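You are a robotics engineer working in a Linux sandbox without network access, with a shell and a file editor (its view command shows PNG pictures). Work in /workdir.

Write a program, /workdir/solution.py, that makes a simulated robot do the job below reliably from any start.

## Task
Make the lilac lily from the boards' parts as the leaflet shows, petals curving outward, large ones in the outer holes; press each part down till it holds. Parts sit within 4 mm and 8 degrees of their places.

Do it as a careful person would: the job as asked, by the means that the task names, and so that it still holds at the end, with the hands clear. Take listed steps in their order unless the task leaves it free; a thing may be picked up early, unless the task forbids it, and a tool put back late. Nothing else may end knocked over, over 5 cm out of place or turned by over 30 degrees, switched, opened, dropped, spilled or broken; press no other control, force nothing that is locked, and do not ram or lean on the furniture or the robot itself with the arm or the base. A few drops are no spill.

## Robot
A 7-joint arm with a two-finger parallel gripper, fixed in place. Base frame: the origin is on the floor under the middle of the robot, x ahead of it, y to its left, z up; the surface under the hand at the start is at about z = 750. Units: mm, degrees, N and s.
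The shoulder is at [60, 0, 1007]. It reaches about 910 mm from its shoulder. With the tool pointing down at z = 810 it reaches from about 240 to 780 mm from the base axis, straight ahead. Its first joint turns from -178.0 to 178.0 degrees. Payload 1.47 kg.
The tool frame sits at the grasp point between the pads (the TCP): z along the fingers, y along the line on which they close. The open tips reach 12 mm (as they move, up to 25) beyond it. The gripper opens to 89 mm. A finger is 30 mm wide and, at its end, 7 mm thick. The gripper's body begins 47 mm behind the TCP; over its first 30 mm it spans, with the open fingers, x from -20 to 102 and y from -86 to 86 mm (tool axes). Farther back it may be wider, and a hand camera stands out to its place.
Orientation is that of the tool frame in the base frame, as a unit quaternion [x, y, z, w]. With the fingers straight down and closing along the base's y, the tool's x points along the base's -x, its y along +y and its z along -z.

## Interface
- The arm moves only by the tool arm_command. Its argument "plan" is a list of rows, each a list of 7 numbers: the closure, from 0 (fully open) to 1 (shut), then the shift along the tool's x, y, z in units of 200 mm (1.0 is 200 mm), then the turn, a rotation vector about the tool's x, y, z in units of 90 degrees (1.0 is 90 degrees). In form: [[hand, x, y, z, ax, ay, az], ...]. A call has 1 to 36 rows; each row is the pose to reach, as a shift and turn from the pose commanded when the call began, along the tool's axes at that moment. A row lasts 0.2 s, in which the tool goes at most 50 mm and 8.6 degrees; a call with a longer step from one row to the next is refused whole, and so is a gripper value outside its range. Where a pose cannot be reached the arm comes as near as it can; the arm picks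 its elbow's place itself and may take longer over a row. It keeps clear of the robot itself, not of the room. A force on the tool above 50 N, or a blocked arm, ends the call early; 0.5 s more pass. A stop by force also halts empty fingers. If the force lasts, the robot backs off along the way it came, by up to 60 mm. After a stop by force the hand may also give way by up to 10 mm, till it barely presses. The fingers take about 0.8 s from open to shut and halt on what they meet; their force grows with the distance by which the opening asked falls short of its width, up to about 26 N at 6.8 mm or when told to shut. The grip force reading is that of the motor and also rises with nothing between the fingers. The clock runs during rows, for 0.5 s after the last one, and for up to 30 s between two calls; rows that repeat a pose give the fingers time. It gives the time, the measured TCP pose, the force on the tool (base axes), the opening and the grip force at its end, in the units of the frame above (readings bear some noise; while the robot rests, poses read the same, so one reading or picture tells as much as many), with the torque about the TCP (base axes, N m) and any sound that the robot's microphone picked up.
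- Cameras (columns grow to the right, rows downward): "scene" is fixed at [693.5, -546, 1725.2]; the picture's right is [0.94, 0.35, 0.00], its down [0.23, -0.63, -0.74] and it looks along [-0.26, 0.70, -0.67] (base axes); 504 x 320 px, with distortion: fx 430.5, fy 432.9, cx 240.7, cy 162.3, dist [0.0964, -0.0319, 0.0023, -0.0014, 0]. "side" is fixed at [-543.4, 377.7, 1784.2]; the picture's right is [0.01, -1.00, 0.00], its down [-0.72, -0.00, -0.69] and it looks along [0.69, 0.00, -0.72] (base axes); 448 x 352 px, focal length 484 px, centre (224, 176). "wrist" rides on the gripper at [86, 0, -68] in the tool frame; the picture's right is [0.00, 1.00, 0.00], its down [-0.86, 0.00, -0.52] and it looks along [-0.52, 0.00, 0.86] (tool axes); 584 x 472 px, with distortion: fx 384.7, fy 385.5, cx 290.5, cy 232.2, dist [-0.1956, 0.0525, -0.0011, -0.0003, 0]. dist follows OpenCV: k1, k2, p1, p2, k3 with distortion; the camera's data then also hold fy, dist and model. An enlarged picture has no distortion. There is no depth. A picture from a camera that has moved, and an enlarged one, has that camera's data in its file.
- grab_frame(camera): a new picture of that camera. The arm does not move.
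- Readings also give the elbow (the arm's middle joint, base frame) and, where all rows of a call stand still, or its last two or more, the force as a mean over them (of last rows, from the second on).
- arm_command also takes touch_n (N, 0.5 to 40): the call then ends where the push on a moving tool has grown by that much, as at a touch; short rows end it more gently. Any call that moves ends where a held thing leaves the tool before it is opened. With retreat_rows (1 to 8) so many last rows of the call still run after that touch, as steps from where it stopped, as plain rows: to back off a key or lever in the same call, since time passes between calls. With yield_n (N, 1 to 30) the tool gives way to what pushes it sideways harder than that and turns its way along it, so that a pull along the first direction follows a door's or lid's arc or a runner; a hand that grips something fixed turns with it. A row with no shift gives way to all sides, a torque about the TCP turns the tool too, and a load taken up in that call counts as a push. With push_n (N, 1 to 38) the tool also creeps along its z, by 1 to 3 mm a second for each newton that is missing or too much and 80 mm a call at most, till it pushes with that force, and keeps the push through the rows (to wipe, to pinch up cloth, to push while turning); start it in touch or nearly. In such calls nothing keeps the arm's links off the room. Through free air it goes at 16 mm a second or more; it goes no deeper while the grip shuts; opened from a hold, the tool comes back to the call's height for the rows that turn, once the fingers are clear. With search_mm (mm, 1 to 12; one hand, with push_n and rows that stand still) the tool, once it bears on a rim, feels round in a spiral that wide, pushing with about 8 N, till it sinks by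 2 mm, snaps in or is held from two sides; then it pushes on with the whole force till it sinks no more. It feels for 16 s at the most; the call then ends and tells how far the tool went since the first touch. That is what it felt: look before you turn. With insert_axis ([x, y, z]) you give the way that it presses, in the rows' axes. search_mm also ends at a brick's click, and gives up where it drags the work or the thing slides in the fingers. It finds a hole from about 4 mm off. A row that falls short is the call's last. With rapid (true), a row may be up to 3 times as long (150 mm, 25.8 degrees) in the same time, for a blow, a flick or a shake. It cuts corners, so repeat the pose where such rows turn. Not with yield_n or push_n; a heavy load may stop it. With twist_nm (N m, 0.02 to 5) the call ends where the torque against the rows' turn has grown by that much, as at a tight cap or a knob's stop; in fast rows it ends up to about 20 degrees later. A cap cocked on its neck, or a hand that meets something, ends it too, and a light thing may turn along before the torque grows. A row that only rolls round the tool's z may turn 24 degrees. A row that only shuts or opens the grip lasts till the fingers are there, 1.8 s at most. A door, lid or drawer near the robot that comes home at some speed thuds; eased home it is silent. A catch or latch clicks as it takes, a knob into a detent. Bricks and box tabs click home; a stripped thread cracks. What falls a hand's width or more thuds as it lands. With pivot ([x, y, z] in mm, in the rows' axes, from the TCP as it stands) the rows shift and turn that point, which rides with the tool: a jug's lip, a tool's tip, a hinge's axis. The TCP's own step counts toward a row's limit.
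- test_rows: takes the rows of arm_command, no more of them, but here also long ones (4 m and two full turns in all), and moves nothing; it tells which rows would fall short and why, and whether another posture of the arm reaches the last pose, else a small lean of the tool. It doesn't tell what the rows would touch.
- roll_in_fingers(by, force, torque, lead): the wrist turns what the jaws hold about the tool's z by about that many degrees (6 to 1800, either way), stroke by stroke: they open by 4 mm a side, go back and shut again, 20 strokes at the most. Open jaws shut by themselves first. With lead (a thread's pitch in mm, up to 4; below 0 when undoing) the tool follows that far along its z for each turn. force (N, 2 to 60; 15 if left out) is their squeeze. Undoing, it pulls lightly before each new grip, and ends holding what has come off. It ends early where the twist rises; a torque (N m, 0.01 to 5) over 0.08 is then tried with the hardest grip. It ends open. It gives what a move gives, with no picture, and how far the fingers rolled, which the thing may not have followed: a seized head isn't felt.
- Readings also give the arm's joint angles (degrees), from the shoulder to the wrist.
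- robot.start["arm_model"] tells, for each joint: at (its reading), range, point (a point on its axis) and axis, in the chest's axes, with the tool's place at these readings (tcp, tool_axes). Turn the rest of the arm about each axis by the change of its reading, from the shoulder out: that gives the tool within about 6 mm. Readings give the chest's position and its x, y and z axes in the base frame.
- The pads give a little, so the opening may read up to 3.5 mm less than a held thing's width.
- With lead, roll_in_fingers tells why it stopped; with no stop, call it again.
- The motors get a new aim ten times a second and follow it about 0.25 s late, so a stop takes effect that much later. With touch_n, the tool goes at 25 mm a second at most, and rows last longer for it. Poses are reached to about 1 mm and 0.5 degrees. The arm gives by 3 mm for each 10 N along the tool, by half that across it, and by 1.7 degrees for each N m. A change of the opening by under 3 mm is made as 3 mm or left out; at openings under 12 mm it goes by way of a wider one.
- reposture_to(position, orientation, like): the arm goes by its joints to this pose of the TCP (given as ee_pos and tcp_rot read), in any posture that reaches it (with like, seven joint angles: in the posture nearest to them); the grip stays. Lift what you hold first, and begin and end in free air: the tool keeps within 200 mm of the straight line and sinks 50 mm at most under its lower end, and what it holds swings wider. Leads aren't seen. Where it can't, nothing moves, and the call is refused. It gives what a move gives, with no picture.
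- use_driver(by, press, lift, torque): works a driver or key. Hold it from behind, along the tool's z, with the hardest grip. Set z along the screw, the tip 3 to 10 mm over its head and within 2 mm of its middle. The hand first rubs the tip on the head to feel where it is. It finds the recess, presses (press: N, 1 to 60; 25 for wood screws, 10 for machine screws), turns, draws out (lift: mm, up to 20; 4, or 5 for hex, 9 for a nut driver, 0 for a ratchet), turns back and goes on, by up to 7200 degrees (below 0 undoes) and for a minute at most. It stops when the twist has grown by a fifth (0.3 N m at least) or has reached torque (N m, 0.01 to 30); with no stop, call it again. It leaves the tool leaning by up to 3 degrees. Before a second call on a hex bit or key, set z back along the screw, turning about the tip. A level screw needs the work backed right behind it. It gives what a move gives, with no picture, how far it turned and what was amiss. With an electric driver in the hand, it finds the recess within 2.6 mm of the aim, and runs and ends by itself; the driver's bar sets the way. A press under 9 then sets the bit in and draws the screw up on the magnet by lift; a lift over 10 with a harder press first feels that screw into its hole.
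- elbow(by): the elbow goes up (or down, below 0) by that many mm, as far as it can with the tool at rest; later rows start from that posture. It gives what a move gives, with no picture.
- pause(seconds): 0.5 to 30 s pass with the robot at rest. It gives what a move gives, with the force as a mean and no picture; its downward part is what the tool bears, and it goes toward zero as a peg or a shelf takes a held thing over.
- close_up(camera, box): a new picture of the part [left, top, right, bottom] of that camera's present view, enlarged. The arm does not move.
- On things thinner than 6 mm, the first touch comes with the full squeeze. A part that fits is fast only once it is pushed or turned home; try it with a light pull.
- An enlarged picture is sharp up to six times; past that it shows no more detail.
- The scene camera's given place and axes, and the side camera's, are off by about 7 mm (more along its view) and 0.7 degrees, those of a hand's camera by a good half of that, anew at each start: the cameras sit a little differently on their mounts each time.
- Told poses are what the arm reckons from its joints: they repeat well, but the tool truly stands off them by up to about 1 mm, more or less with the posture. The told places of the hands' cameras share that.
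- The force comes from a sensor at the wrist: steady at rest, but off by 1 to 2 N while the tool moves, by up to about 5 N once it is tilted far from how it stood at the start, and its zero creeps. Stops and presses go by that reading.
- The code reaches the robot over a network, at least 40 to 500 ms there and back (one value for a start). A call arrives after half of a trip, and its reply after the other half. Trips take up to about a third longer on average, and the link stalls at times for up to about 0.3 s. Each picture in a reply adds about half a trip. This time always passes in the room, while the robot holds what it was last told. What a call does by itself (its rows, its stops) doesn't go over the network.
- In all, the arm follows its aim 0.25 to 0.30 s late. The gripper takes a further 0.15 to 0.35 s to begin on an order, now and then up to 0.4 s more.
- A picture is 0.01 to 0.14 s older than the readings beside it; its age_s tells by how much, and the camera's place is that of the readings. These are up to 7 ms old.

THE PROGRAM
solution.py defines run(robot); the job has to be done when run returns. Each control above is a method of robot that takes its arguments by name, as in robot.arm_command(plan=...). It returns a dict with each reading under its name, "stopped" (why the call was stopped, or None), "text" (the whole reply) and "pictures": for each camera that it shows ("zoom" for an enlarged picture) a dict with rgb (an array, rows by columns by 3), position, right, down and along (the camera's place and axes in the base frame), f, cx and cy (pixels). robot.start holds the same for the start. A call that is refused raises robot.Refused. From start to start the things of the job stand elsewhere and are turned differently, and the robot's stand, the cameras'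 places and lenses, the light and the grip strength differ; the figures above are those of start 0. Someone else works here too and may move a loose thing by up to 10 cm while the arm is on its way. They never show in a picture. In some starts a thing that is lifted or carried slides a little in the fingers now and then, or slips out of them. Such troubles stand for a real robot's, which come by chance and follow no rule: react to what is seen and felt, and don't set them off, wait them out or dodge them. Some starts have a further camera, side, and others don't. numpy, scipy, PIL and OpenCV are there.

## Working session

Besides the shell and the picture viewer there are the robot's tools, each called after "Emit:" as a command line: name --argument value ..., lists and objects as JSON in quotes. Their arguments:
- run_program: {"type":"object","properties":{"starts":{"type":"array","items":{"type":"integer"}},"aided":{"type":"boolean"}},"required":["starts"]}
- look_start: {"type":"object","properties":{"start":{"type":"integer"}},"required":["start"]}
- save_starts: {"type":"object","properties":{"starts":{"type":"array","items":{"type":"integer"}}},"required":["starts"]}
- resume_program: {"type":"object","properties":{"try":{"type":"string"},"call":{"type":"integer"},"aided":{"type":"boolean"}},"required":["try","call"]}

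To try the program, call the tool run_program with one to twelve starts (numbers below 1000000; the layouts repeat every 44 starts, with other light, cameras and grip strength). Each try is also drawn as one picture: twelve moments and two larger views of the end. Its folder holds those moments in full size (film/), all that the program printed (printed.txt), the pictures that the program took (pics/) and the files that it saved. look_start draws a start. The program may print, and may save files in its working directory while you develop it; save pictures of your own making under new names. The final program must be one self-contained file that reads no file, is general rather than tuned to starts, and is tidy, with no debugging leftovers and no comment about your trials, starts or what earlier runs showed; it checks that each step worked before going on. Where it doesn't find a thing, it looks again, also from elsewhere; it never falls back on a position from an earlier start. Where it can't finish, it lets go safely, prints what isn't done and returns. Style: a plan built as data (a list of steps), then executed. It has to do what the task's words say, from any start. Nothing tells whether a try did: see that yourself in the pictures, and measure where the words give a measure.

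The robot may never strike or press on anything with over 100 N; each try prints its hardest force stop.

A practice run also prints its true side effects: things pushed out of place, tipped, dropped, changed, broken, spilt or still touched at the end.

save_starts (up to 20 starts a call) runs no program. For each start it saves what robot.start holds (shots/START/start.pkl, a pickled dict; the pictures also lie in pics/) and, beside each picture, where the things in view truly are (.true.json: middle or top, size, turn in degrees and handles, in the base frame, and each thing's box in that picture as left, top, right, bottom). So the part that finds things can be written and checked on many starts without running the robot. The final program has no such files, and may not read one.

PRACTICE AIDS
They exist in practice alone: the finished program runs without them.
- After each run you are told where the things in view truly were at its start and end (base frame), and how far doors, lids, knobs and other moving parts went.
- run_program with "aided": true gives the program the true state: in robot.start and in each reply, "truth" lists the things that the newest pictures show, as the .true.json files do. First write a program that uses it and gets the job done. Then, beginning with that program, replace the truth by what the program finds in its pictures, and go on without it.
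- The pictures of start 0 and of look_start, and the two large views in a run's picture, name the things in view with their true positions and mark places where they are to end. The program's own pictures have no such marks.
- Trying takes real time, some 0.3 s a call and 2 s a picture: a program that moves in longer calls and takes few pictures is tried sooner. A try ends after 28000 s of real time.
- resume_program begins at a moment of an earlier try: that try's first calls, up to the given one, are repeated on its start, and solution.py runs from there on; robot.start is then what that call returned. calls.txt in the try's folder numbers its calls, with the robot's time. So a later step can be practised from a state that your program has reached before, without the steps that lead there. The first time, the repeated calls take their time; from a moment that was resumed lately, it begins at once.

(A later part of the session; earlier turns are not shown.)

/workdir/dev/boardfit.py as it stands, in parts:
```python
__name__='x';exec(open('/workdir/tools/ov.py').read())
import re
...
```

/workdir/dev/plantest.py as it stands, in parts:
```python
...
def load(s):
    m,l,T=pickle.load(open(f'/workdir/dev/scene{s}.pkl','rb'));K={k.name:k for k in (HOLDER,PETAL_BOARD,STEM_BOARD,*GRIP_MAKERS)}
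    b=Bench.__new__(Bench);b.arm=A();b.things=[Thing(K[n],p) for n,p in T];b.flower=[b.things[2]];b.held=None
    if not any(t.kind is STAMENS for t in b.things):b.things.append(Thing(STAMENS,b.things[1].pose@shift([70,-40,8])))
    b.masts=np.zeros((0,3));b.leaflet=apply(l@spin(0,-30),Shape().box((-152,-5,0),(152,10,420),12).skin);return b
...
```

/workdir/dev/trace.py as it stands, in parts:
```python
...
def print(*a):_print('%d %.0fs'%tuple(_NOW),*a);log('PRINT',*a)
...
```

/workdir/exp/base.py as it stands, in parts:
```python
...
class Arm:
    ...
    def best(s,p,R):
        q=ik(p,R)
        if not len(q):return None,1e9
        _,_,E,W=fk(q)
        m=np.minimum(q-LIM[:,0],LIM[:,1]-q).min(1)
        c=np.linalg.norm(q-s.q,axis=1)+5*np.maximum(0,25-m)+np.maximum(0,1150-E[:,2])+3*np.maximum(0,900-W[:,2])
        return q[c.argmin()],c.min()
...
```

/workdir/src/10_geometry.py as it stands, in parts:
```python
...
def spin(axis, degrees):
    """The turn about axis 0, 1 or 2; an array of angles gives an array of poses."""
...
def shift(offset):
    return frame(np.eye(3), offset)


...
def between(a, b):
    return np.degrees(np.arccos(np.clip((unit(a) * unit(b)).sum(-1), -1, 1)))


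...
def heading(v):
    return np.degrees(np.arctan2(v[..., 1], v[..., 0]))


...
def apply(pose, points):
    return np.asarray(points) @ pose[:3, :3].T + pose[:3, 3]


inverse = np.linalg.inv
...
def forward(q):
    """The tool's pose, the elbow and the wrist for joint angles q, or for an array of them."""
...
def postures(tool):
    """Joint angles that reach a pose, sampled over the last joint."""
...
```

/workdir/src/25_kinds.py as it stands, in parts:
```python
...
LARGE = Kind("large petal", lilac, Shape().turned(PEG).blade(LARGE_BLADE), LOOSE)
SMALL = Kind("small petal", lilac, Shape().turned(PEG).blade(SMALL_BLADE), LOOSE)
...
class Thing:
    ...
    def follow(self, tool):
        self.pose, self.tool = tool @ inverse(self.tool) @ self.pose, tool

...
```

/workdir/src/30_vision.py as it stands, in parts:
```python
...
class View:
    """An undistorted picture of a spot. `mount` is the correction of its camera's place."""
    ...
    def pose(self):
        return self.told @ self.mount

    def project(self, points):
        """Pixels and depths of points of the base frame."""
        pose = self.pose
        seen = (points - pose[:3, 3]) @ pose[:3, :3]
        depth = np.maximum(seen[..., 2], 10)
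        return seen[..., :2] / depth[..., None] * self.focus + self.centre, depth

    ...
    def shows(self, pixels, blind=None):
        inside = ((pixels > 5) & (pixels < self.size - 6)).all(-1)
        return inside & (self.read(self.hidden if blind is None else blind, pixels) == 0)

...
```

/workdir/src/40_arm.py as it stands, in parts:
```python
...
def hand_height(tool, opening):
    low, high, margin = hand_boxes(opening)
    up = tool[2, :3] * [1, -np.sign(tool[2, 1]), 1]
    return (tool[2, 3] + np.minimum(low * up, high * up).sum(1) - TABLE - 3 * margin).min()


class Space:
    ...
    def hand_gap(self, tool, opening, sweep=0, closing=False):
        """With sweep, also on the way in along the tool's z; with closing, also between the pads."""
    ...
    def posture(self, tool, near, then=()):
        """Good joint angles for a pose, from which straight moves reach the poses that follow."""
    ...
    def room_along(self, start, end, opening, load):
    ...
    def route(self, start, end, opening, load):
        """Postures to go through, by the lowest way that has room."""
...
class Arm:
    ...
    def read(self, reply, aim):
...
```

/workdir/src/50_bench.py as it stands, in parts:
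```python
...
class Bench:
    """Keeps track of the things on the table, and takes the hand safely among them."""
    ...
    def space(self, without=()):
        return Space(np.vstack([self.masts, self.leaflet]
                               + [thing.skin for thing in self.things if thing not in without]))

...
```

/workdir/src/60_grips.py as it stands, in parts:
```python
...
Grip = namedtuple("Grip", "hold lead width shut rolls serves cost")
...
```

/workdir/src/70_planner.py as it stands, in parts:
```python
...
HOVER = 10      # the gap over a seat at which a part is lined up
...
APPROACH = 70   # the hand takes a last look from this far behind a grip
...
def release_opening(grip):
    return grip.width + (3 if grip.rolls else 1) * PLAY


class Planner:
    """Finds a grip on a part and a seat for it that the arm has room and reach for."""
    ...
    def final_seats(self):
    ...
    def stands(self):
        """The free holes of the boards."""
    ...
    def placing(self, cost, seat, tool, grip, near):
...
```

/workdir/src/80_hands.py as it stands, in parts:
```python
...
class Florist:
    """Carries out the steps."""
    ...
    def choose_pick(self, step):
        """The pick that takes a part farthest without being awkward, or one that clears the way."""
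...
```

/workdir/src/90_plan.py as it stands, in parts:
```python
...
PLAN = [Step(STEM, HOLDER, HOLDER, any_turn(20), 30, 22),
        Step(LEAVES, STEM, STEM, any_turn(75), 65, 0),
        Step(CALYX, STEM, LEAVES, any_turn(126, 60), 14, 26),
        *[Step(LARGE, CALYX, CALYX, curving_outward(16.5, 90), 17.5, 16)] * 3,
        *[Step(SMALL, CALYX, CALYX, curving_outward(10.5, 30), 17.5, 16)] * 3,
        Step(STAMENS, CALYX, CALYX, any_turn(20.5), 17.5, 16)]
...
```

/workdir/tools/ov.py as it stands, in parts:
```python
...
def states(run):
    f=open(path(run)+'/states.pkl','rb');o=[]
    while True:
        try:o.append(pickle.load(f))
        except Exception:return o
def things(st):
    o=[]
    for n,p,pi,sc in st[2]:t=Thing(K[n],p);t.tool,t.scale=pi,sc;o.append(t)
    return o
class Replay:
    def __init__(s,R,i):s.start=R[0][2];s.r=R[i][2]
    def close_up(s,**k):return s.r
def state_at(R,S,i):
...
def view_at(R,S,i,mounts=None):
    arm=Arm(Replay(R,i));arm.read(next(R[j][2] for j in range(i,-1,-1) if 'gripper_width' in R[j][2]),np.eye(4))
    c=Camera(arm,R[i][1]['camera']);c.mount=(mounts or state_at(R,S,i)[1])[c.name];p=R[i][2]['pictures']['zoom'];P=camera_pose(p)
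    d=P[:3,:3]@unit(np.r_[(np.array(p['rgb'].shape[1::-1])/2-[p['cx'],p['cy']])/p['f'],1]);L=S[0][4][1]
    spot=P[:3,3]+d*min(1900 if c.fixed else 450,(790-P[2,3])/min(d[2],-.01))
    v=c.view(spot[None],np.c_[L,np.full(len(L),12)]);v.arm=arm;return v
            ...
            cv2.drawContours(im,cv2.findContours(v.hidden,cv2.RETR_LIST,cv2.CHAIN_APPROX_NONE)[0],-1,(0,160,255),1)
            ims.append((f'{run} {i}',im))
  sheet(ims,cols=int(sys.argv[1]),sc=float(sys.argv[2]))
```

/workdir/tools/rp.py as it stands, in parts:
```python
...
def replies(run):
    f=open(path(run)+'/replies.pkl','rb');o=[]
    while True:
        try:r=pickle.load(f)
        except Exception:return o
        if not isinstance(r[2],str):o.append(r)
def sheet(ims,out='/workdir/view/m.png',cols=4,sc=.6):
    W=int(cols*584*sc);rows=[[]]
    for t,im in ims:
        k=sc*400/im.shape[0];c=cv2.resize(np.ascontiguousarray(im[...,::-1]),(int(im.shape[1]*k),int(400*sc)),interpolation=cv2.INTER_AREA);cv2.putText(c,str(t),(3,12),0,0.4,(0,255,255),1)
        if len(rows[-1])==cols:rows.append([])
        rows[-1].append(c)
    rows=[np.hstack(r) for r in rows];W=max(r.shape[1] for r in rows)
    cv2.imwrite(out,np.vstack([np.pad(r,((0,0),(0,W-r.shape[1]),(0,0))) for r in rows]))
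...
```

View /workdir/view/m.png

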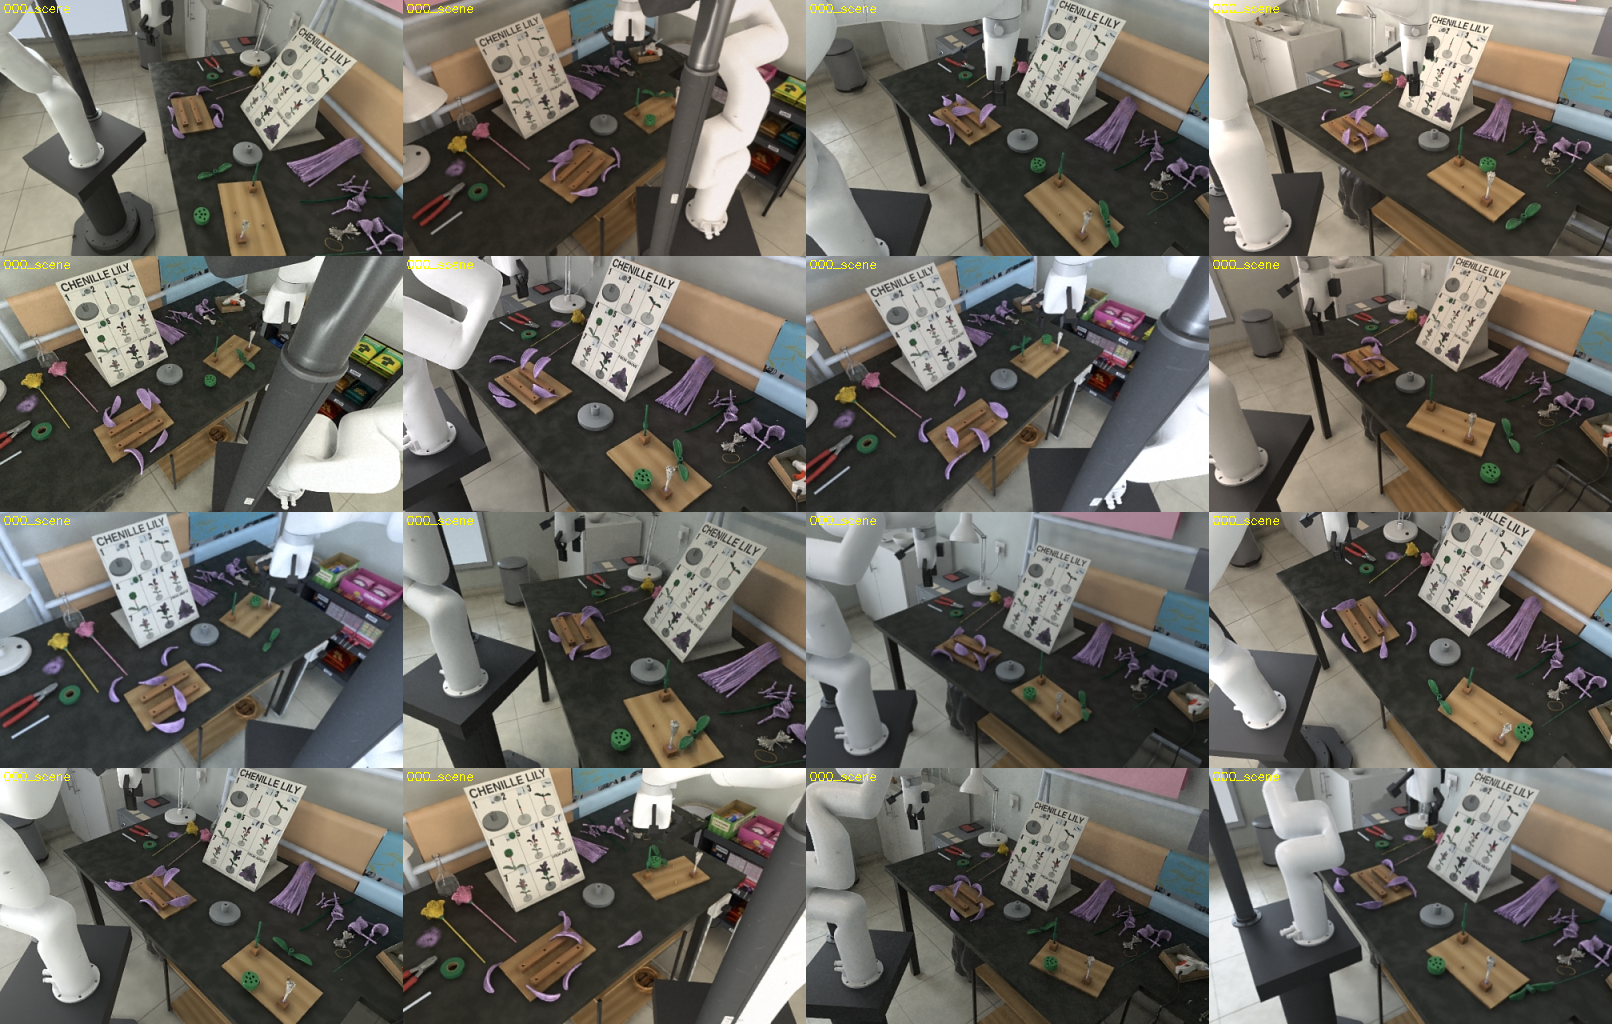

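```bash
cd /workdir && cat > /tmp/l.py <<'E'
exec(open('/workdir/dev/off.py').read())
import json
def truth(s):
    T={}
    for f in glob.glob(f'/workdir/shots/{s}/pics/*.true.json'):
        for t in json.load(open(f))['things']:T[t['name']]=t
    return T
def row(s):
    T=truth(s);L,R=np.array(T['petal board']['centre']),np.array(T['stem board']['centre'])
    return shift((L+R)/2*[1,1,0])@spin(2,heading(R-L))
r=row(23);t,e,w=forward(np.array([42.2,32.1,-1.9,84.4,-18.3,76.5,24.5]))
print('tcp',apply(inverse(r),t[:3,3]),'cam',apply(inverse(r)@t,[100,0,-80]),'body',apply(inverse(r)@t,[0,0,-150]),'wrist',apply(inverse(r),w))
ims=[]
for s in range(30):
    try:r=row(s)
    except KeyError:continue
    d=pickle.load(open(f'/workdir/shots/{s}/start.pkl','rb'))
    print(s,'robot in row',inverse(r)[:2,3],'yaw %.0f'%heading(r[:3,0]),'start tcp',apply(inverse(r),d['ee_pos']))
    for c in ('scene','side'):
        p=d['pictures'][c];v=View(p,np.eye(4),np.zeros(3));im=cv2.resize(p['rgb'],None,fx=2,fy=2,interpolation=cv2.INTER_CUBIC)
        ims.append((f'{s} {c}',im))
sheet(ims[:12],cols=4,sc=.45)
E
OMP_NUM_THREADS=1 python /tmp/l.py
```

```text
tcp [-426.8  183.8  897.7] cam [-486.8  276.5  962.5] body [-483.7  179.4 1036.5] wrist [-472.2  120.6 1144. ]
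0 robot in row [ -61.1 -520.2] yaw -40 start tcp [ -86.1  -64.8 1004.4]
2 robot in row [ -98.7 -455.7] yaw -43 start tcp [  71.9   50.1 1089.4]
5 robot in row [-161.7 -489.8] yaw -39 start tcp [   9.3   15.8 1003.6]
23 robot in row [-151.8 -372.3] yaw -86 start tcp [ -49.5   23.1 1083.2]
24 robot in row [-128.2 -487.6] yaw -38 start tcp [  32.4  -28.2 1030.2]
26 robot in row [-146.7 -436.5] yaw -44 start tcp [  36.5  -93.2 1110. ]
29 robot in row [ -46.7 -420. ] yaw -43 start tcp [  -6.8   40.9 1106.6]
```

View /workdir/view/m.png

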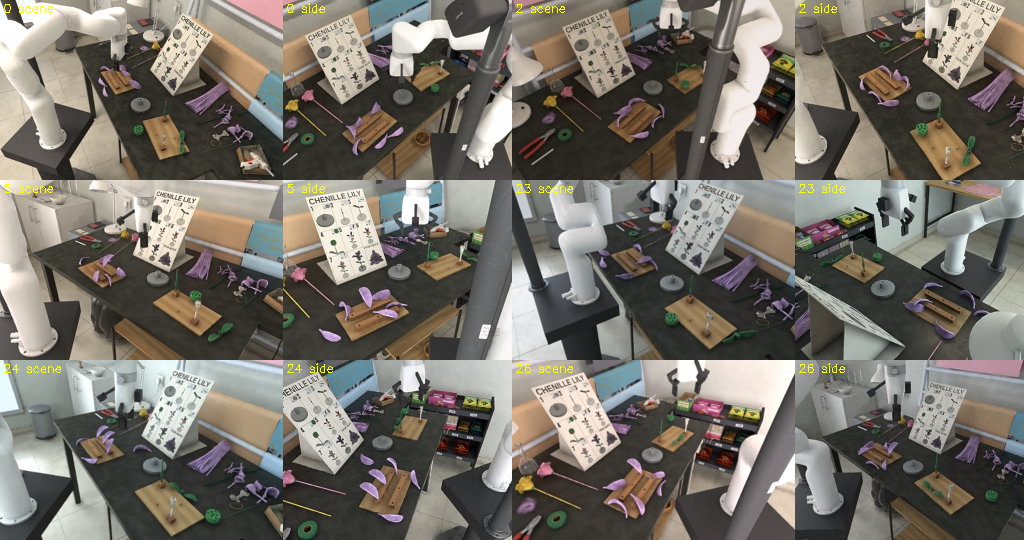

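```bash
cd /workdir && cat > /tmp/l2.py <<'E'
exec(open('/tmp/l.py').read().split('r=row(23)')[0])
ims=[]
c0=np.array(eval(sys.argv[1]),float)
for s,c in ((2,'scene'),(5,'scene'),(23,'side'),(26,'side')):
    r=row(s);d=pickle.load(open(f'/workdir/shots/{s}/start.pkl','rb'))
    p=d['pictures'][c];v=View(p,np.eye(4),np.zeros(3));im=cv2.resize(p['rgb'],None,fx=2,fy=2,interpolation=cv2.INTER_CUBIC)
    for R,z in ((85,0),(35,110)):
        P=c0+np.array([apply(spin(2,a),[R,0,z]) for a in range(0,360,15)])
        cv2.polylines(im,[(v.project(apply(r,P))[0]*2).astype(np.int32)],True,(255,0,0),1)
    for x in range(-600,601,100):
        for y in range(-200,401,100):
            cv2.circle(im,tuple((v.project(apply(r,[x,y,750]))[0]*2).astype(int).tolist()),4 if x*y==0 else 2,(255,255,0),-1)
    ims.append((f'{s} {c}',im))
sheet(ims,cols=2,sc=.75)
E
OMP_NUM_THREADS=1 python /tmp/l2.py "[-570,260,1060]"
```

```text
(no output)
```

View /workdir/view/m.png

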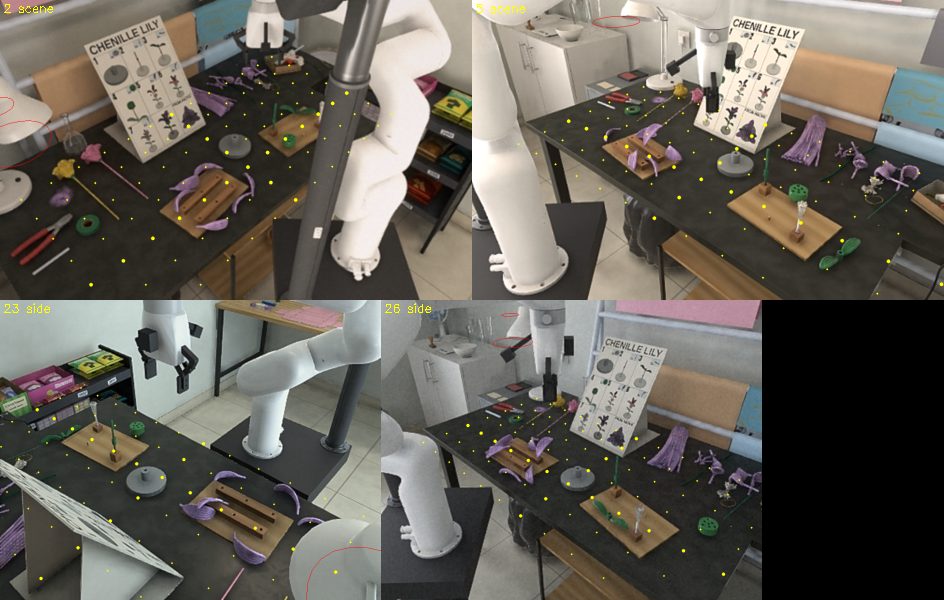

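```bash
cd /workdir && cat > /tmp/l3.py <<'E'
__name__='x';exec(open('/workdir/tools/ov.py').read())
ims=[]
for run in ('027_start19','027_start23','027_start7','027_start13'):
    R=replies(run)[:30];S=states(run);S=[s for s in S if s[4] is not None]+S;T=things(S[0]);L,Rr=T[0].pose[:3,3],T[1].pose[:3,3]
    r=shift((L+Rr)/2*[1,1,0])@spin(2,heading(Rr-L));n=0
    for i in range(len(R)):
        if R[i][0]=='close_up' and R[i][1]['camera']=='wrist':
            v=view_at(R,S,i,S[0][1])
            if v.shows(v.project(apply(r,[[560,-50,780]]))[0]).all() and n<2:
                n+=1;im=v.rgb.astype(np.uint8).copy()
                for x in range(-600,801,100):
                    for y in range(-200,401,100):
                        cv2.circle(im,tuple((v.project(apply(r,[x,y,750]))[0]).astype(int).tolist()),5 if (x-500)*y==0 else 2,(255,255,0),-1)
                ims.append((f'{run} {i}',im))
sheet(ims,cols=3,sc=.8)
E
OMP_NUM_THREADS=1 python /tmp/l3.py
```

```text
(no output)
```

View /workdir/view/m.png

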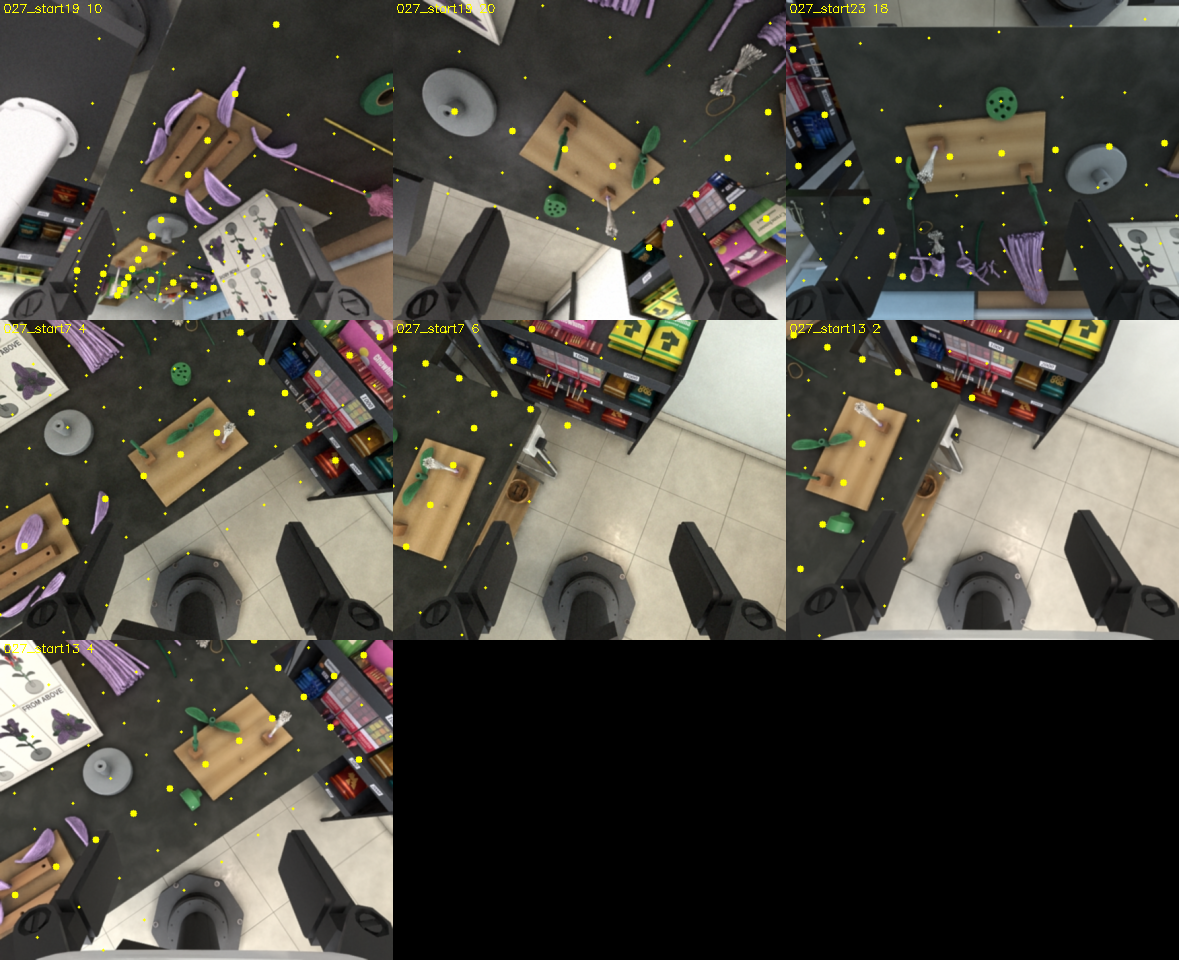

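```bash
cd /workdir && cat > dev/at.py <<'E'
__name__='x';exec(open('/workdir/tools/ov.py').read())
from functools import lru_cache
@lru_cache(2)
def RS(run):return replies(run),states(run)
def bench_at(run,i,first=False):
    R,S=RS(run);st=[s for s in S if s[0]<=i][-1]
    if first:st=[s for s in S if s[0]==st[0]][0]
    rb=Replay(R,0);b=Bench(rb,[s.part for s in PLAN]);b.arm.read(next(R[j][2] for j in range(i,-1,-1) if 'gripper_width' in R[j][2]),np.eye(4))
    b.things=things(st);b.flower=[b.things[k] for k in st[3]];b.leaflet=next(s for s in S if s[4] is not None)[4][1]
    if hasattr(b,'fence_off'):b.fence_off()
    for c in [b.wrist]+b.fixed:c.mount[:]=st[1][c.name]
    if st[5] is not None:b.held=b.things.pop();b.held.follow(b.arm.tool)
    return b
def step_of(kind):return next(s for s in PLAN if s.part is kind)
E
cat > /tmp/r.py <<'E'
exec(open('/workdir/dev/at.py').read())
for run,i,k in (('027_start13',504,SMALL),('027_start13',317,LARGE),('027_start7',634,SMALL),('027_start7',425,SMALL),('027_start7',472,SMALL),('027_start19',466,SMALL)):
    b=bench_at(run,i);f=Florist(b);p=f.choose_pick(step_of(k));sp=b.space();a=b.arm;o=a.opening
    print(run,i,'from',a.joints,a.tool[:3,3],'to',p.posture,forward(p.posture)[0][:3,3],'open',o,'rooms',[round(sp.room_along(q,q,o,None)) for q in (a.joints,p.posture)],'narrow',round(sp.room_along(p.posture,p.posture,p.opening,None)),sp.route(a.joints,p.posture,o,None) is not None)
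E
OMP_NUM_THREADS=1 python /tmp/r.py
```

```text
027_start13 504 from [ 40.3  17.8  -0.3  82.6 -16.2  82.5 -79.6] [ 528.1  307.  1043.8] to [ 62.8  64.1 -35.5  47.1  22.8 111.6 164. ] [431.4 396.3 836.5] open 88.8 rooms [20, 1] narrow 10 False
027_start13 317 from [ 22.5   4.3  -3.7 141.   42.8  25.5 149.2] [482.8 170.4 831.5] to [  12.8   45.5    3.8   72.1   10.2   93.  -158. ] [554.3 191.5 840.6] open 88.8 rooms [20, 20] narrow 20 False
027_start7 634 from [  52.5  -13.8  -11.7  137.8   -7.5   43.3 -164.2] [396.8 278.7 950.8] to [  24.3   51.8   -1.8   60.9   18.6   93.2 -148. ] [557.7 296.1 841.2] open 88.3 rooms [20, 7] narrow 7 False
027_start7 425 from [ 55.4  23.7  -2.   67.3 -14.   72.5 -69.7] [ 487.5  495.5 1118.2] to [  27.9   34.8    2.6   90.1   14.7   83.4 -154. ] [451.9 300.7 839.7] open 89.0 rooms [20, 19] narrow 19 False
027_start7 472 from [ 32.8  14.1   8.3  98.1 -15.6  71.2 -73.5] [499.  307.4 976.4] to [  27.9   34.7    2.6   90.3   14.6   83.3 -154. ] [451.7 300.7 840.1] open 89.0 rooms [20, 20] narrow 20 False
027_start19 466 from [  25.4   16.4    5.1  120.   -28.3   58.9 -150.5] [486.2 159.2 832.6] to [ 30.   49.9 -13.7  66.3   1.3  99.3 164. ] [554.7 163.2 837.5] open 88.7 rooms [20, 13] narrow 19 False
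```

```bash
cd /workdir && cat > /tmp/r2.py <<'E'
exec(open('/workdir/dev/at.py').read())
import collections
for run,i,w,rolls in (('027_start13',195,13.3,1),('027_start13',333,13.3,1),('027_start19',283,11.6,1),('027_start19',320,11.6,1),('027_start19',453,9.7,1),('027_start19',582,10.6,1),('027_start23',269,12.6,1),('027_start23',874,27.1,0),('027_start23',905,27.1,0)):
    b=bench_at(run,i);p=b.held;P=Planner(b,step_of(p.kind),p);lead=inverse(p.foot)@p.tool;g=Grip(lead,lead,w,0,rolls,2,0)
    seats=P.stands() if rolls else P.final_seats();c=collections.Counter();o=release_opening(g);best=[]
    for s in seats:
        t=s.pose@lead;hv=shift((s.depth+HOVER)*Z)
        hh,gap=hand_height(t,o),P.space.hand_gap(t,o,APPROACH)
        best.append((min(hh,gap),hh,gap,P.space.hand_gap(t,o),hand_height(t,w+8),P.space.hand_gap(t,w+8,APPROACH)))
        c['height' if hh<1.5 else 'ik' if not len(postures(hv@t)) else 'gap' if gap<1.5 else 'hover' if P.space.hand_gap(hv@t,w)<1.5 else 'posture' if P.space.posture(hv@t,b.arm.joints,[t]) is None else 'entry' if not P.placing(0,s,t,g,b.arm.joints) else 'ok']+=1
    print(run,i,'tilt %.0f'%between(lead[:3,2],-Z),'slant %.2f'%lead[2,1],'tcp',lead[:3,3],dict(c),np.array(max(best)))
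E
OMP_NUM_THREADS=1 python /tmp/r2.py
```

```text
027_start13 195 tilt 73 slant 0.44 tcp [10.4 12.2 55.9] {'height': 126} [-18.1 -18.1  13.2  13.2 -18.1  13.2]
027_start13 333 tilt 72 slant 0.64 tcp [13.9 25.3 61.5] {'height': 126} [ 1.1  1.1 17.8 17.8  1.1 17.8]
027_start19 283 tilt 63 slant -0.20 tcp [-18.6   4.5  61.9] {'height': 126} [ 1.2  1.2 14.7 14.7  1.2 13.9]
027_start19 320 tilt 65 slant -0.34 tcp [-16.9  10.2  71.9] {'gap': 9, 'ok': 3, 'ik': 5, 'posture': 1, 'height': 108} [10.6 10.6 20.  20.  10.6 20. ]
027_start19 453 tilt 68 slant -0.11 tcp [-14.    2.2  47.3] {'height': 126} [-24.1 -24.1   5.9   5.9 -24.1   5.3]
027_start19 582 tilt 55 slant -0.17 tcp [-17.7   3.4  60.5] {'gap': 34, 'posture': 5, 'ok': 43, 'entry': 1, 'ik': 43} [12.1 17.6 12.1 12.1 17.6 11.5]
027_start23 269 tilt 78 slant -0.38 tcp [-9.5  8.2 49.4] {'height': 108} [-36.2 -36.2   8.5   8.5 -36.2   8.5]
027_start23 874 tilt 15 slant 0.01 tcp [ 1.5  7.8 90.2] {'gap': 1} [  0.9 229.4   0.9   0.9 229.4   0.9]
027_start23 905 tilt 1 slant 0.02 tcp [ 1.9 16.6 93.5] {'gap': 1} [  0.4 235.4   0.4   0.4 235.4   0.4]
```

```bash
cd /workdir && python tools/lg.py 027_start23 961 990 | cut -c1-200; OMP_NUM_THREADS=1 python tools/ov.py 3 0.8 027_start23:972-976,980-983,1079-1081
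```

```text
961 fit confirm 0.81 [0.2 0.1 0.1 0 0 0] small err[0.8 0.7 0.8] tilt 1/0 yaw 110/114
961 fit inspect 0.77 small err[0 0.1 0.2] tilt 2/0 yaw 115/114
961 < inspect True [-0.4 1.2 0.2 1.8 0.4 6.3] up [-0.5 3.2 99.9]
961 < carry_out ======== small None cpu 9.4
961 < choose_pick stamen bunch@[366 -441 760] cost 26/0 up [-0.1 -0.3 100] hold [0 0 104] z [0 0 -100] w 19 open 34 tilt 0
966 fit pick_up 0.59 [0.7 1.9 -0.2 -1.3 -1.3 0.4] stamen bunch err[-0.8 0.7 1.1] tilt 2/2 yaw -88/-84
975 in_hand 0.42 sc 0.79 stamen bunch err[-0.6 0.7 -0.3] tilt 2/2 yaw -87/-85
977 < find_again holder err[-0.8 0.6 -0.6] tilt 0/0 yaw 2/35
980 > line_up calyx [0 0 20] final=True up [0 0 100] yaw 15
983 in_hand 0.15 sc 0.82 stamen bunch err[-1.3 0.8 -0.6] tilt 1/0 yaw -57/-55
983 PRINT stamen bunch: it sits askew in the fingers
985 < find_again holder err[-0.8 0.6 -0.6] tilt 0/0 yaw 2/35
988 > line_up board [420 160 1] final=False up [2.3 1.9 100] yaw 45Traceback (most recent call last):
  File "/workdir/tools/ov.py", line 31, in <module>
    v=view_at(R,S,i);im=overlay(v,things(state_at(R,S,i)))
  File "/workdir/tools/ov.py", line 22, in view_at
    d=P[:3,:3]@unit(np.r_[(np.array(p['rgb'].shape[1::-1])/2-[p['cx'],p['cy']])/p['f'],1]);L=S[0][4][1]
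                                                                                             ~~~~~~~^^^
TypeError: 'NoneType' object is not subscriptable
```

View /workdir/view/m.png

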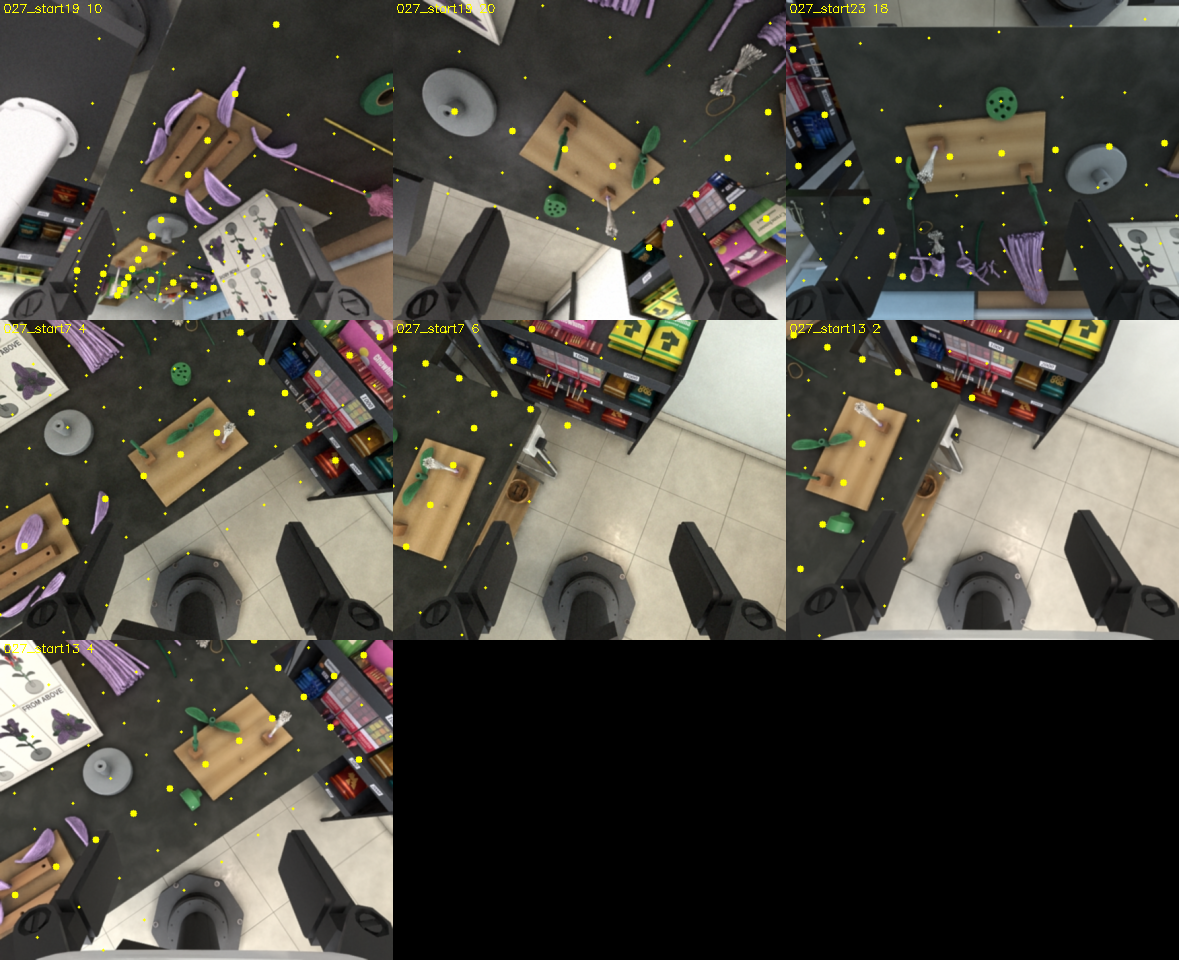

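```bash
cd /workdir && sed -i 's/L=S\[0\]\[4\]\[1\]/L=next(s for s in S if s[4] is not None)[4][1]/' tools/ov.py && OMP_NUM_THREADS=1 python tools/ov.py 3 0.9 027_start23:964-966,973-975,981-983
```

```text
(no output)
```

View /workdir/view/m.png

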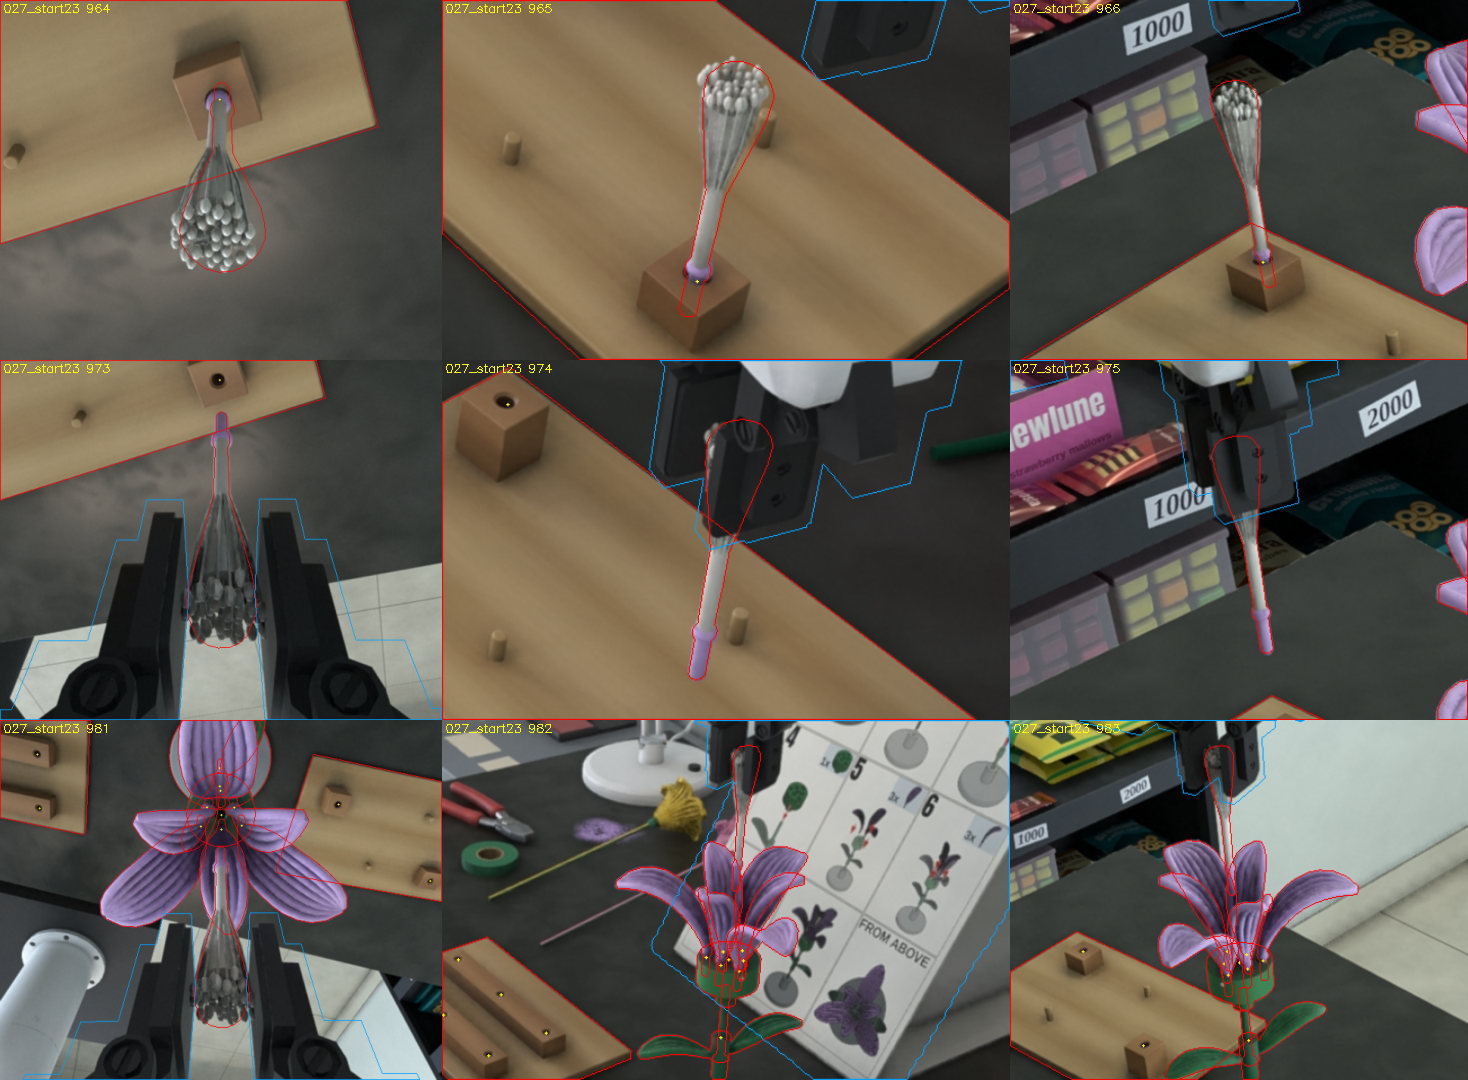

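```bash
cd /workdir && python tools/lg.py 027_start23 930 958 v | cut -c1-170; echo; python tools/lg.py 027_start7 125 140 v | cut -c1-170; echo;  python tools/lg.py 027_start23 425 449 v | cut -c1-170 | grep -v swing; echo; python tools/lg.py 027_start13 77 100 v | cut -c1-170
```

```text
930 r1 [369.8 209.3 852.3] F [0 0.2 0.9] w 13.10 28.00
931 r3 [369.9 209.3 852.3] F [0.2 0 1] w 12.70 28.00
932 r6 [369.8 208.8 911.9] F [0.3 -0.2 0] w 12.70 28.20
935 in_hand 0.92 sc 0.48 small@[364.8 191.8 818.8] err[-3.2 1 -0] tilt 6/6 yaw -7/-5
935 < check_hold [0.3 1.7 0.8 -1 0.3 0.8]
937 < find_again holder@[428.2 -142.5 749.4] err[-0.9 0.6 -0.6] tilt 0/0 yaw 2/35
938 . swing [15.8 -30.8 3.8 124.2 24.4 76.4 111.8] dq 35 dt 2.6 off 1
939 . swing [-25.2 4.1 13.9 85.7 -16.9 116.8 -33.8] dq 145 dt 3.7 off 9
940 . swing [-25.4 2.5 13.3 95.2 -15.9 108.9 -32.1] dq 10 dt 1 off 9
940 > line_up calyx [0 -10 20] final=True up [0 0 100] yaw -180
943 in_hand 0.82 sc 0.47 small@[418.6 -144.4 989.9] err[0.3 0.7 0.6] tilt 2/2 yaw 103/109
943 < check_hold [-1.1 0.1 0.2 3.3 1.7 4]
943 fit confirm 0.83 [0 0.1 0 0 0 -0.1] small@[435.8 -149.4 917.4] err[-0.6 0.5 0.1] tilt 1/0 yaw -132/-131
944 r10 {touch_n: 4} [412 -148.2 1037] F [0 -0.6 0.2] w 12.70 27.70
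947 in_hand 0.82 sc 0.47 small@[418.8 -145.4 943.6] err[0.5 1.3 0.6] tilt 0/2 yaw 108/114
947 < check_hold [-0.8 -0.1 0.3 3.1 1.8 4.3]
947 fit confirm 0.81 [0.1 0 -0.1 0 0 0.1] small@[435.9 -149.5 917.3] err[-0.5 0.5 0.1] tilt 1/0 yaw -132/-131
948 r1 {touch_n: 4} [412.1 -148.2 1037.3] F [0.2 -0.5 0] w 12.70 28.00
949 r10 {touch_n: 3} [412 -148.4 1018.1] F [0.2 -0.7 0.3] w 12.70 28.50
949 < lower True h 8.3
952 in_hand 0.76 sc 0.47 small@[418.8 -144.3 924.2] err[-0.4 1.4 0.1] tilt 1/2 yaw 110/114
952 < check_hold [-0.6 0 0.9 2.9 2.2 2.8]
952 fit confirm 0.83 [-0.2 -0.1 0 0 0 -0] small@[435.7 -149.6 917.3] err[-0.8 1.3 0.1] tilt 1/0 yaw -132/-131
952 < insert [0.8 1.4 7.8]
953 r3 {touch_n: 4} [412.6 -148.8 1013.1] F [0 -0.4 1] w 12.70 27.50 TOUCH
953 < lower False h 2.8
954 r6 {push_n: 16.0} [412.9 -150 1011.8] F [-1.5 -1.4 16.4] w 12.70 28.10 snap
955 r1 [412.6 -149.6 1011.8] F [0.9 -1.7 3.7] w 12.70 28.20
956 r1 [412.7 -149.8 1011.8] F [0 -0.4 0.2] w 35.50 0.10
957 r5 [435.5 -137.4 1052] F [-0.1 -0.6 0.2] w 35.50 0.10
958 r1 [436 -137.7 1051.9] F [0.3 -0.6 0.3] w 88.30 0.10

125 r1 [740.2 181.9 858.9] F [-0.2 0.1 0.2] w 59.50 0.10
126 r2 [746.6 188.1 824.4] F [-0.1 -0.2 -0.2] w 59.50 0.10
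127 r9 {touch_n: 5} [751.8 196.7 794.1] F [-1.6 0.6 5] w 60.80 0.60
128 r1 [751 196.1 790.6] F [-0.5 -0.3 0.4] w 0.00 21.50
129 r3 [751 196.1 790.6] F [-0.4 -0.2 0.4] w 0.00 21.10
130 r7 [751.2 196.4 850.8] F [-0.2 0.2 0.3] w 0.00 21.60
133 in_hand 0.06 sc 0.48 calyx@[753.2 200.7 809.6] err[-37.8 30.1 60.6] tilt 2/48 yaw 136/35
134 r1 [751.3 196.5 850.8] F [0.1 0.2 0.2] w 54.10 0.10
135 r4 [746.3 187.2 889.7] F [-0.4 0.1 0.4] w 54.10 0.00
135 > look_again (array([753 , 199.5, 770]), 300)
136 . swing [11.3 44.5 0.5 54.3 0.6 80.5 131.6] dq 23 dt 1.5 off 1
137 r1 [717.7 137.9 957.7] F [0 0 0] w 89.00 0.00
139 . swing [22.6 45.2 -3 56.3 -5.5 63.3 -10.2] dq 142 dt 4.4 off 0

425 > line_up board [-75 15 9.5] final=False up [0 0 100] yaw 60
428 in_hand 0.90 sc 0.49 large@[372.4 203.4 804.9] err[-1.3 0.1 0.8] tilt 17/17 yaw -27/-26
428 < check_hold [6.5 0.3 -8.1 1 -14.2 -2.4]
428 fit confirm 0.83 [0.1 0.8 -0.1 0 0 -0.2] board@[359.8 118.6 750.2] err[-1.2 0.6 0.2] tilt 0/0 yaw -86/-86
429 r5 {touch_n: 4} [364.7 205.9 834.8] F [0 -0.3 -0.2] w 4.80 26.40
430 r10 {touch_n: 3} [364.6 205.6 814.7] F [-0.1 -0.7 -0.1] w 4.80 25.50
430 < lower True h 7.1
433 in_hand 0.79 sc 0.48 large@[373.2 202.4 763.8] err[-1.6 0.3 0.7] tilt 17/17 yaw -26/-25
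433 < check_hold [6.8 0.2 -8.1 0.9 -14.2 -2.5]
433 fit confirm 0.85 [0 0 0 0 0 0] board@[359.8 118.6 750.3] err[-1.2 0.7 0.3] tilt 0/0 yaw -86/-86
433 < insert [-0.3 0.1 7.4]
434 r2 {touch_n: 4} [364.8 205.4 810] F [0.3 -0.4 -0.1] w 4.80 26.30
434 < lower True h 2.7
435 r1 [364.8 205.4 810] F [0.3 -0.4 0] w 36.90 0.00
436 r6 [310.1 243.5 831.7] F [0.1 -0.4 -0.1] w 36.90 0.00
437 r1 [310.1 243.4 832] F [0.1 -0.4 -0.3] w 88.70 0.10
440 fit confirm 0.72 [0 -0.2 -0.1 0 0 0] board@[359.8 118.5 750.2] err[-1.2 0.5 0.2] tilt 0/0 yaw -86/-86
440 fit inspect 0.03 large@[373.6 180.8 769.9] err[-7.3 -4.3 3.7] tilt 25/4 yaw -22/-21
449 < find_again board@[359.8 118.5 750.2] err[-1.2 0.5 0.2] tilt 0/0 yaw -86/-86
449 fit inspect 0.02 large@[372 193.8 758.1] err[-2.2 -1.7 1.2] tilt 7/4 yaw -26/-21
449 fit find_parts 0.07 [-5.3 -1.2 -3.7 -13 0.1 0.5] small@[343.8 73.6 753.8] err[-3.5 -2 -3.6] tilt 47/52 yaw -97/-99
449 fit find_parts 0.77 [0.1 -0.4 -0.4 -0.8 1.2 -0.2] small@[237.4 327.7 751.9] err[-1.5 0.9 0.5] tilt 77/78 yaw -150/-151
449 < inspect False [2.8 0.7 -1.4 1.5 -6.4 -0.6] up [11.1 2.7 99.3] cpu 3.0
449 < choose_pick large@[350 277 783] err[-1.2 1.1 -0.3] tilt 127/128 yaw -43/-43 cost 107/27 up [14 78 -60] hold [14 10 0.2] z [-83 -55 0.1] w 6.5 open 21 tilt 56

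77 . swing [34.8 19.6 -0.5 91.2 0.1 68.8 122.3] dq 22 dt 2.4 off 0
77 > line_up stem [0 0 75] final=True up [0 0 100] yaw -45
80 in_hand 0.87 sc 0.82 leaf pair@[532.2 324.7 939.7] err[-1.1 1.6 -0.1] tilt 1/0 yaw -88/92
80 < check_hold [-1.3 1.7 0.5 0.6 -0.2 -0.1]
80 fit confirm 0.85 [-0.2 0 0 0 0 0] stem@[532.6 323.7 769.6] err[-0.4 0.7 -0.4] tilt 0/0 yaw -43/-42
81 r4 {touch_n: 4} [534.1 322.5 950] F [0.1 0.3 0.8] w 11.50 1.40
82 r10 {touch_n: 3} [533.9 322.8 935.6] F [-0.7 0.3 0.2] w 11.50 1.60 TOUCH
82 < lower False h 60.8
85 in_hand 0.86 sc 0.81 leaf pair@[533.4 323.3 906.1] err[-0.7 0.2 -0.8] tilt 1/1 yaw -88/92
85 < check_hold [-0.2 0.6 -0.2 0.9 -0.9 -0.4]
85 fit confirm 0.79 [0.5 -0.1 -0.2 0 0 -0] stem@[533.1 323.6 769.3] err[0.1 0.6 -0.7] tilt 0/0 yaw -43/-42
86 r4 [533.8 323.1 969.9] F [0.1 0.1 0.6] w 11.50 1.60
86 PRINT leaf pair: it did not find the hole
88 < find_again holder@[532.6 323.4 749] err[-0.4 0.4 -1] tilt 0/0 yaw 2/-33
89 . swing [36.4 21.1 -2.5 88.8 1 71.4 137.2] dq 16 dt 1.6 off 2
89 > line_up stem [0 0 75] final=True up [0 0 100] yaw -60
92 in_hand 0.89 sc 0.82 leaf pair@[532.4 322.8 939.3] err[-0.6 0.9 0.5] tilt 0/0 yaw -103/77
92 < check_hold [0.3 0.9 0 0.9 -0.7 -0.6]
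92 fit confirm 0.83 [-0.3 0 0 0 0 0.1] stem@[532.8 323.6 769.4] err[-0.3 0.6 -0.6] tilt 0/0 yaw -43/-42
93 r4 {touch_n: 4} [533.8 323.7 949.4] F [0.2 0.4 0.8] w 11.50 1.30
94 r10 {touch_n: 3} [533.6 323.8 930] F [0.1 0.3 0.8] w 11.50 1.30
94 < lower True h 55.9
97 in_hand 0.89 sc 0.81 leaf pair@[532.8 323.7 900.6] err[-0.2 0.7 -0.3] tilt 0/0 yaw -103/76
97 < check_hold [0.3 0.9 -0.3 1.2 -0.5 -0.5]
97 fit confirm 0.78 [0 0 0 0 0 0] stem@[532.8 323.7 769.3] err[-0.2 0.6 -0.7] tilt 0/0 yaw -43/-42
97 < insert [0.1 0 56.2]
98 r19 {touch_n: 4} [533.5 323.7 874.5] F [0.3 0.2 1.8] w 11.50 1.80
98 < lower True h 0.7
99 r1 [533.5 323.7 873.8] F [0.1 0.1 0.8] w 22.40 0.10
100 r7 [534.4 324 953.9] F [0 0.2 0.5] w 22.40 0.10
```

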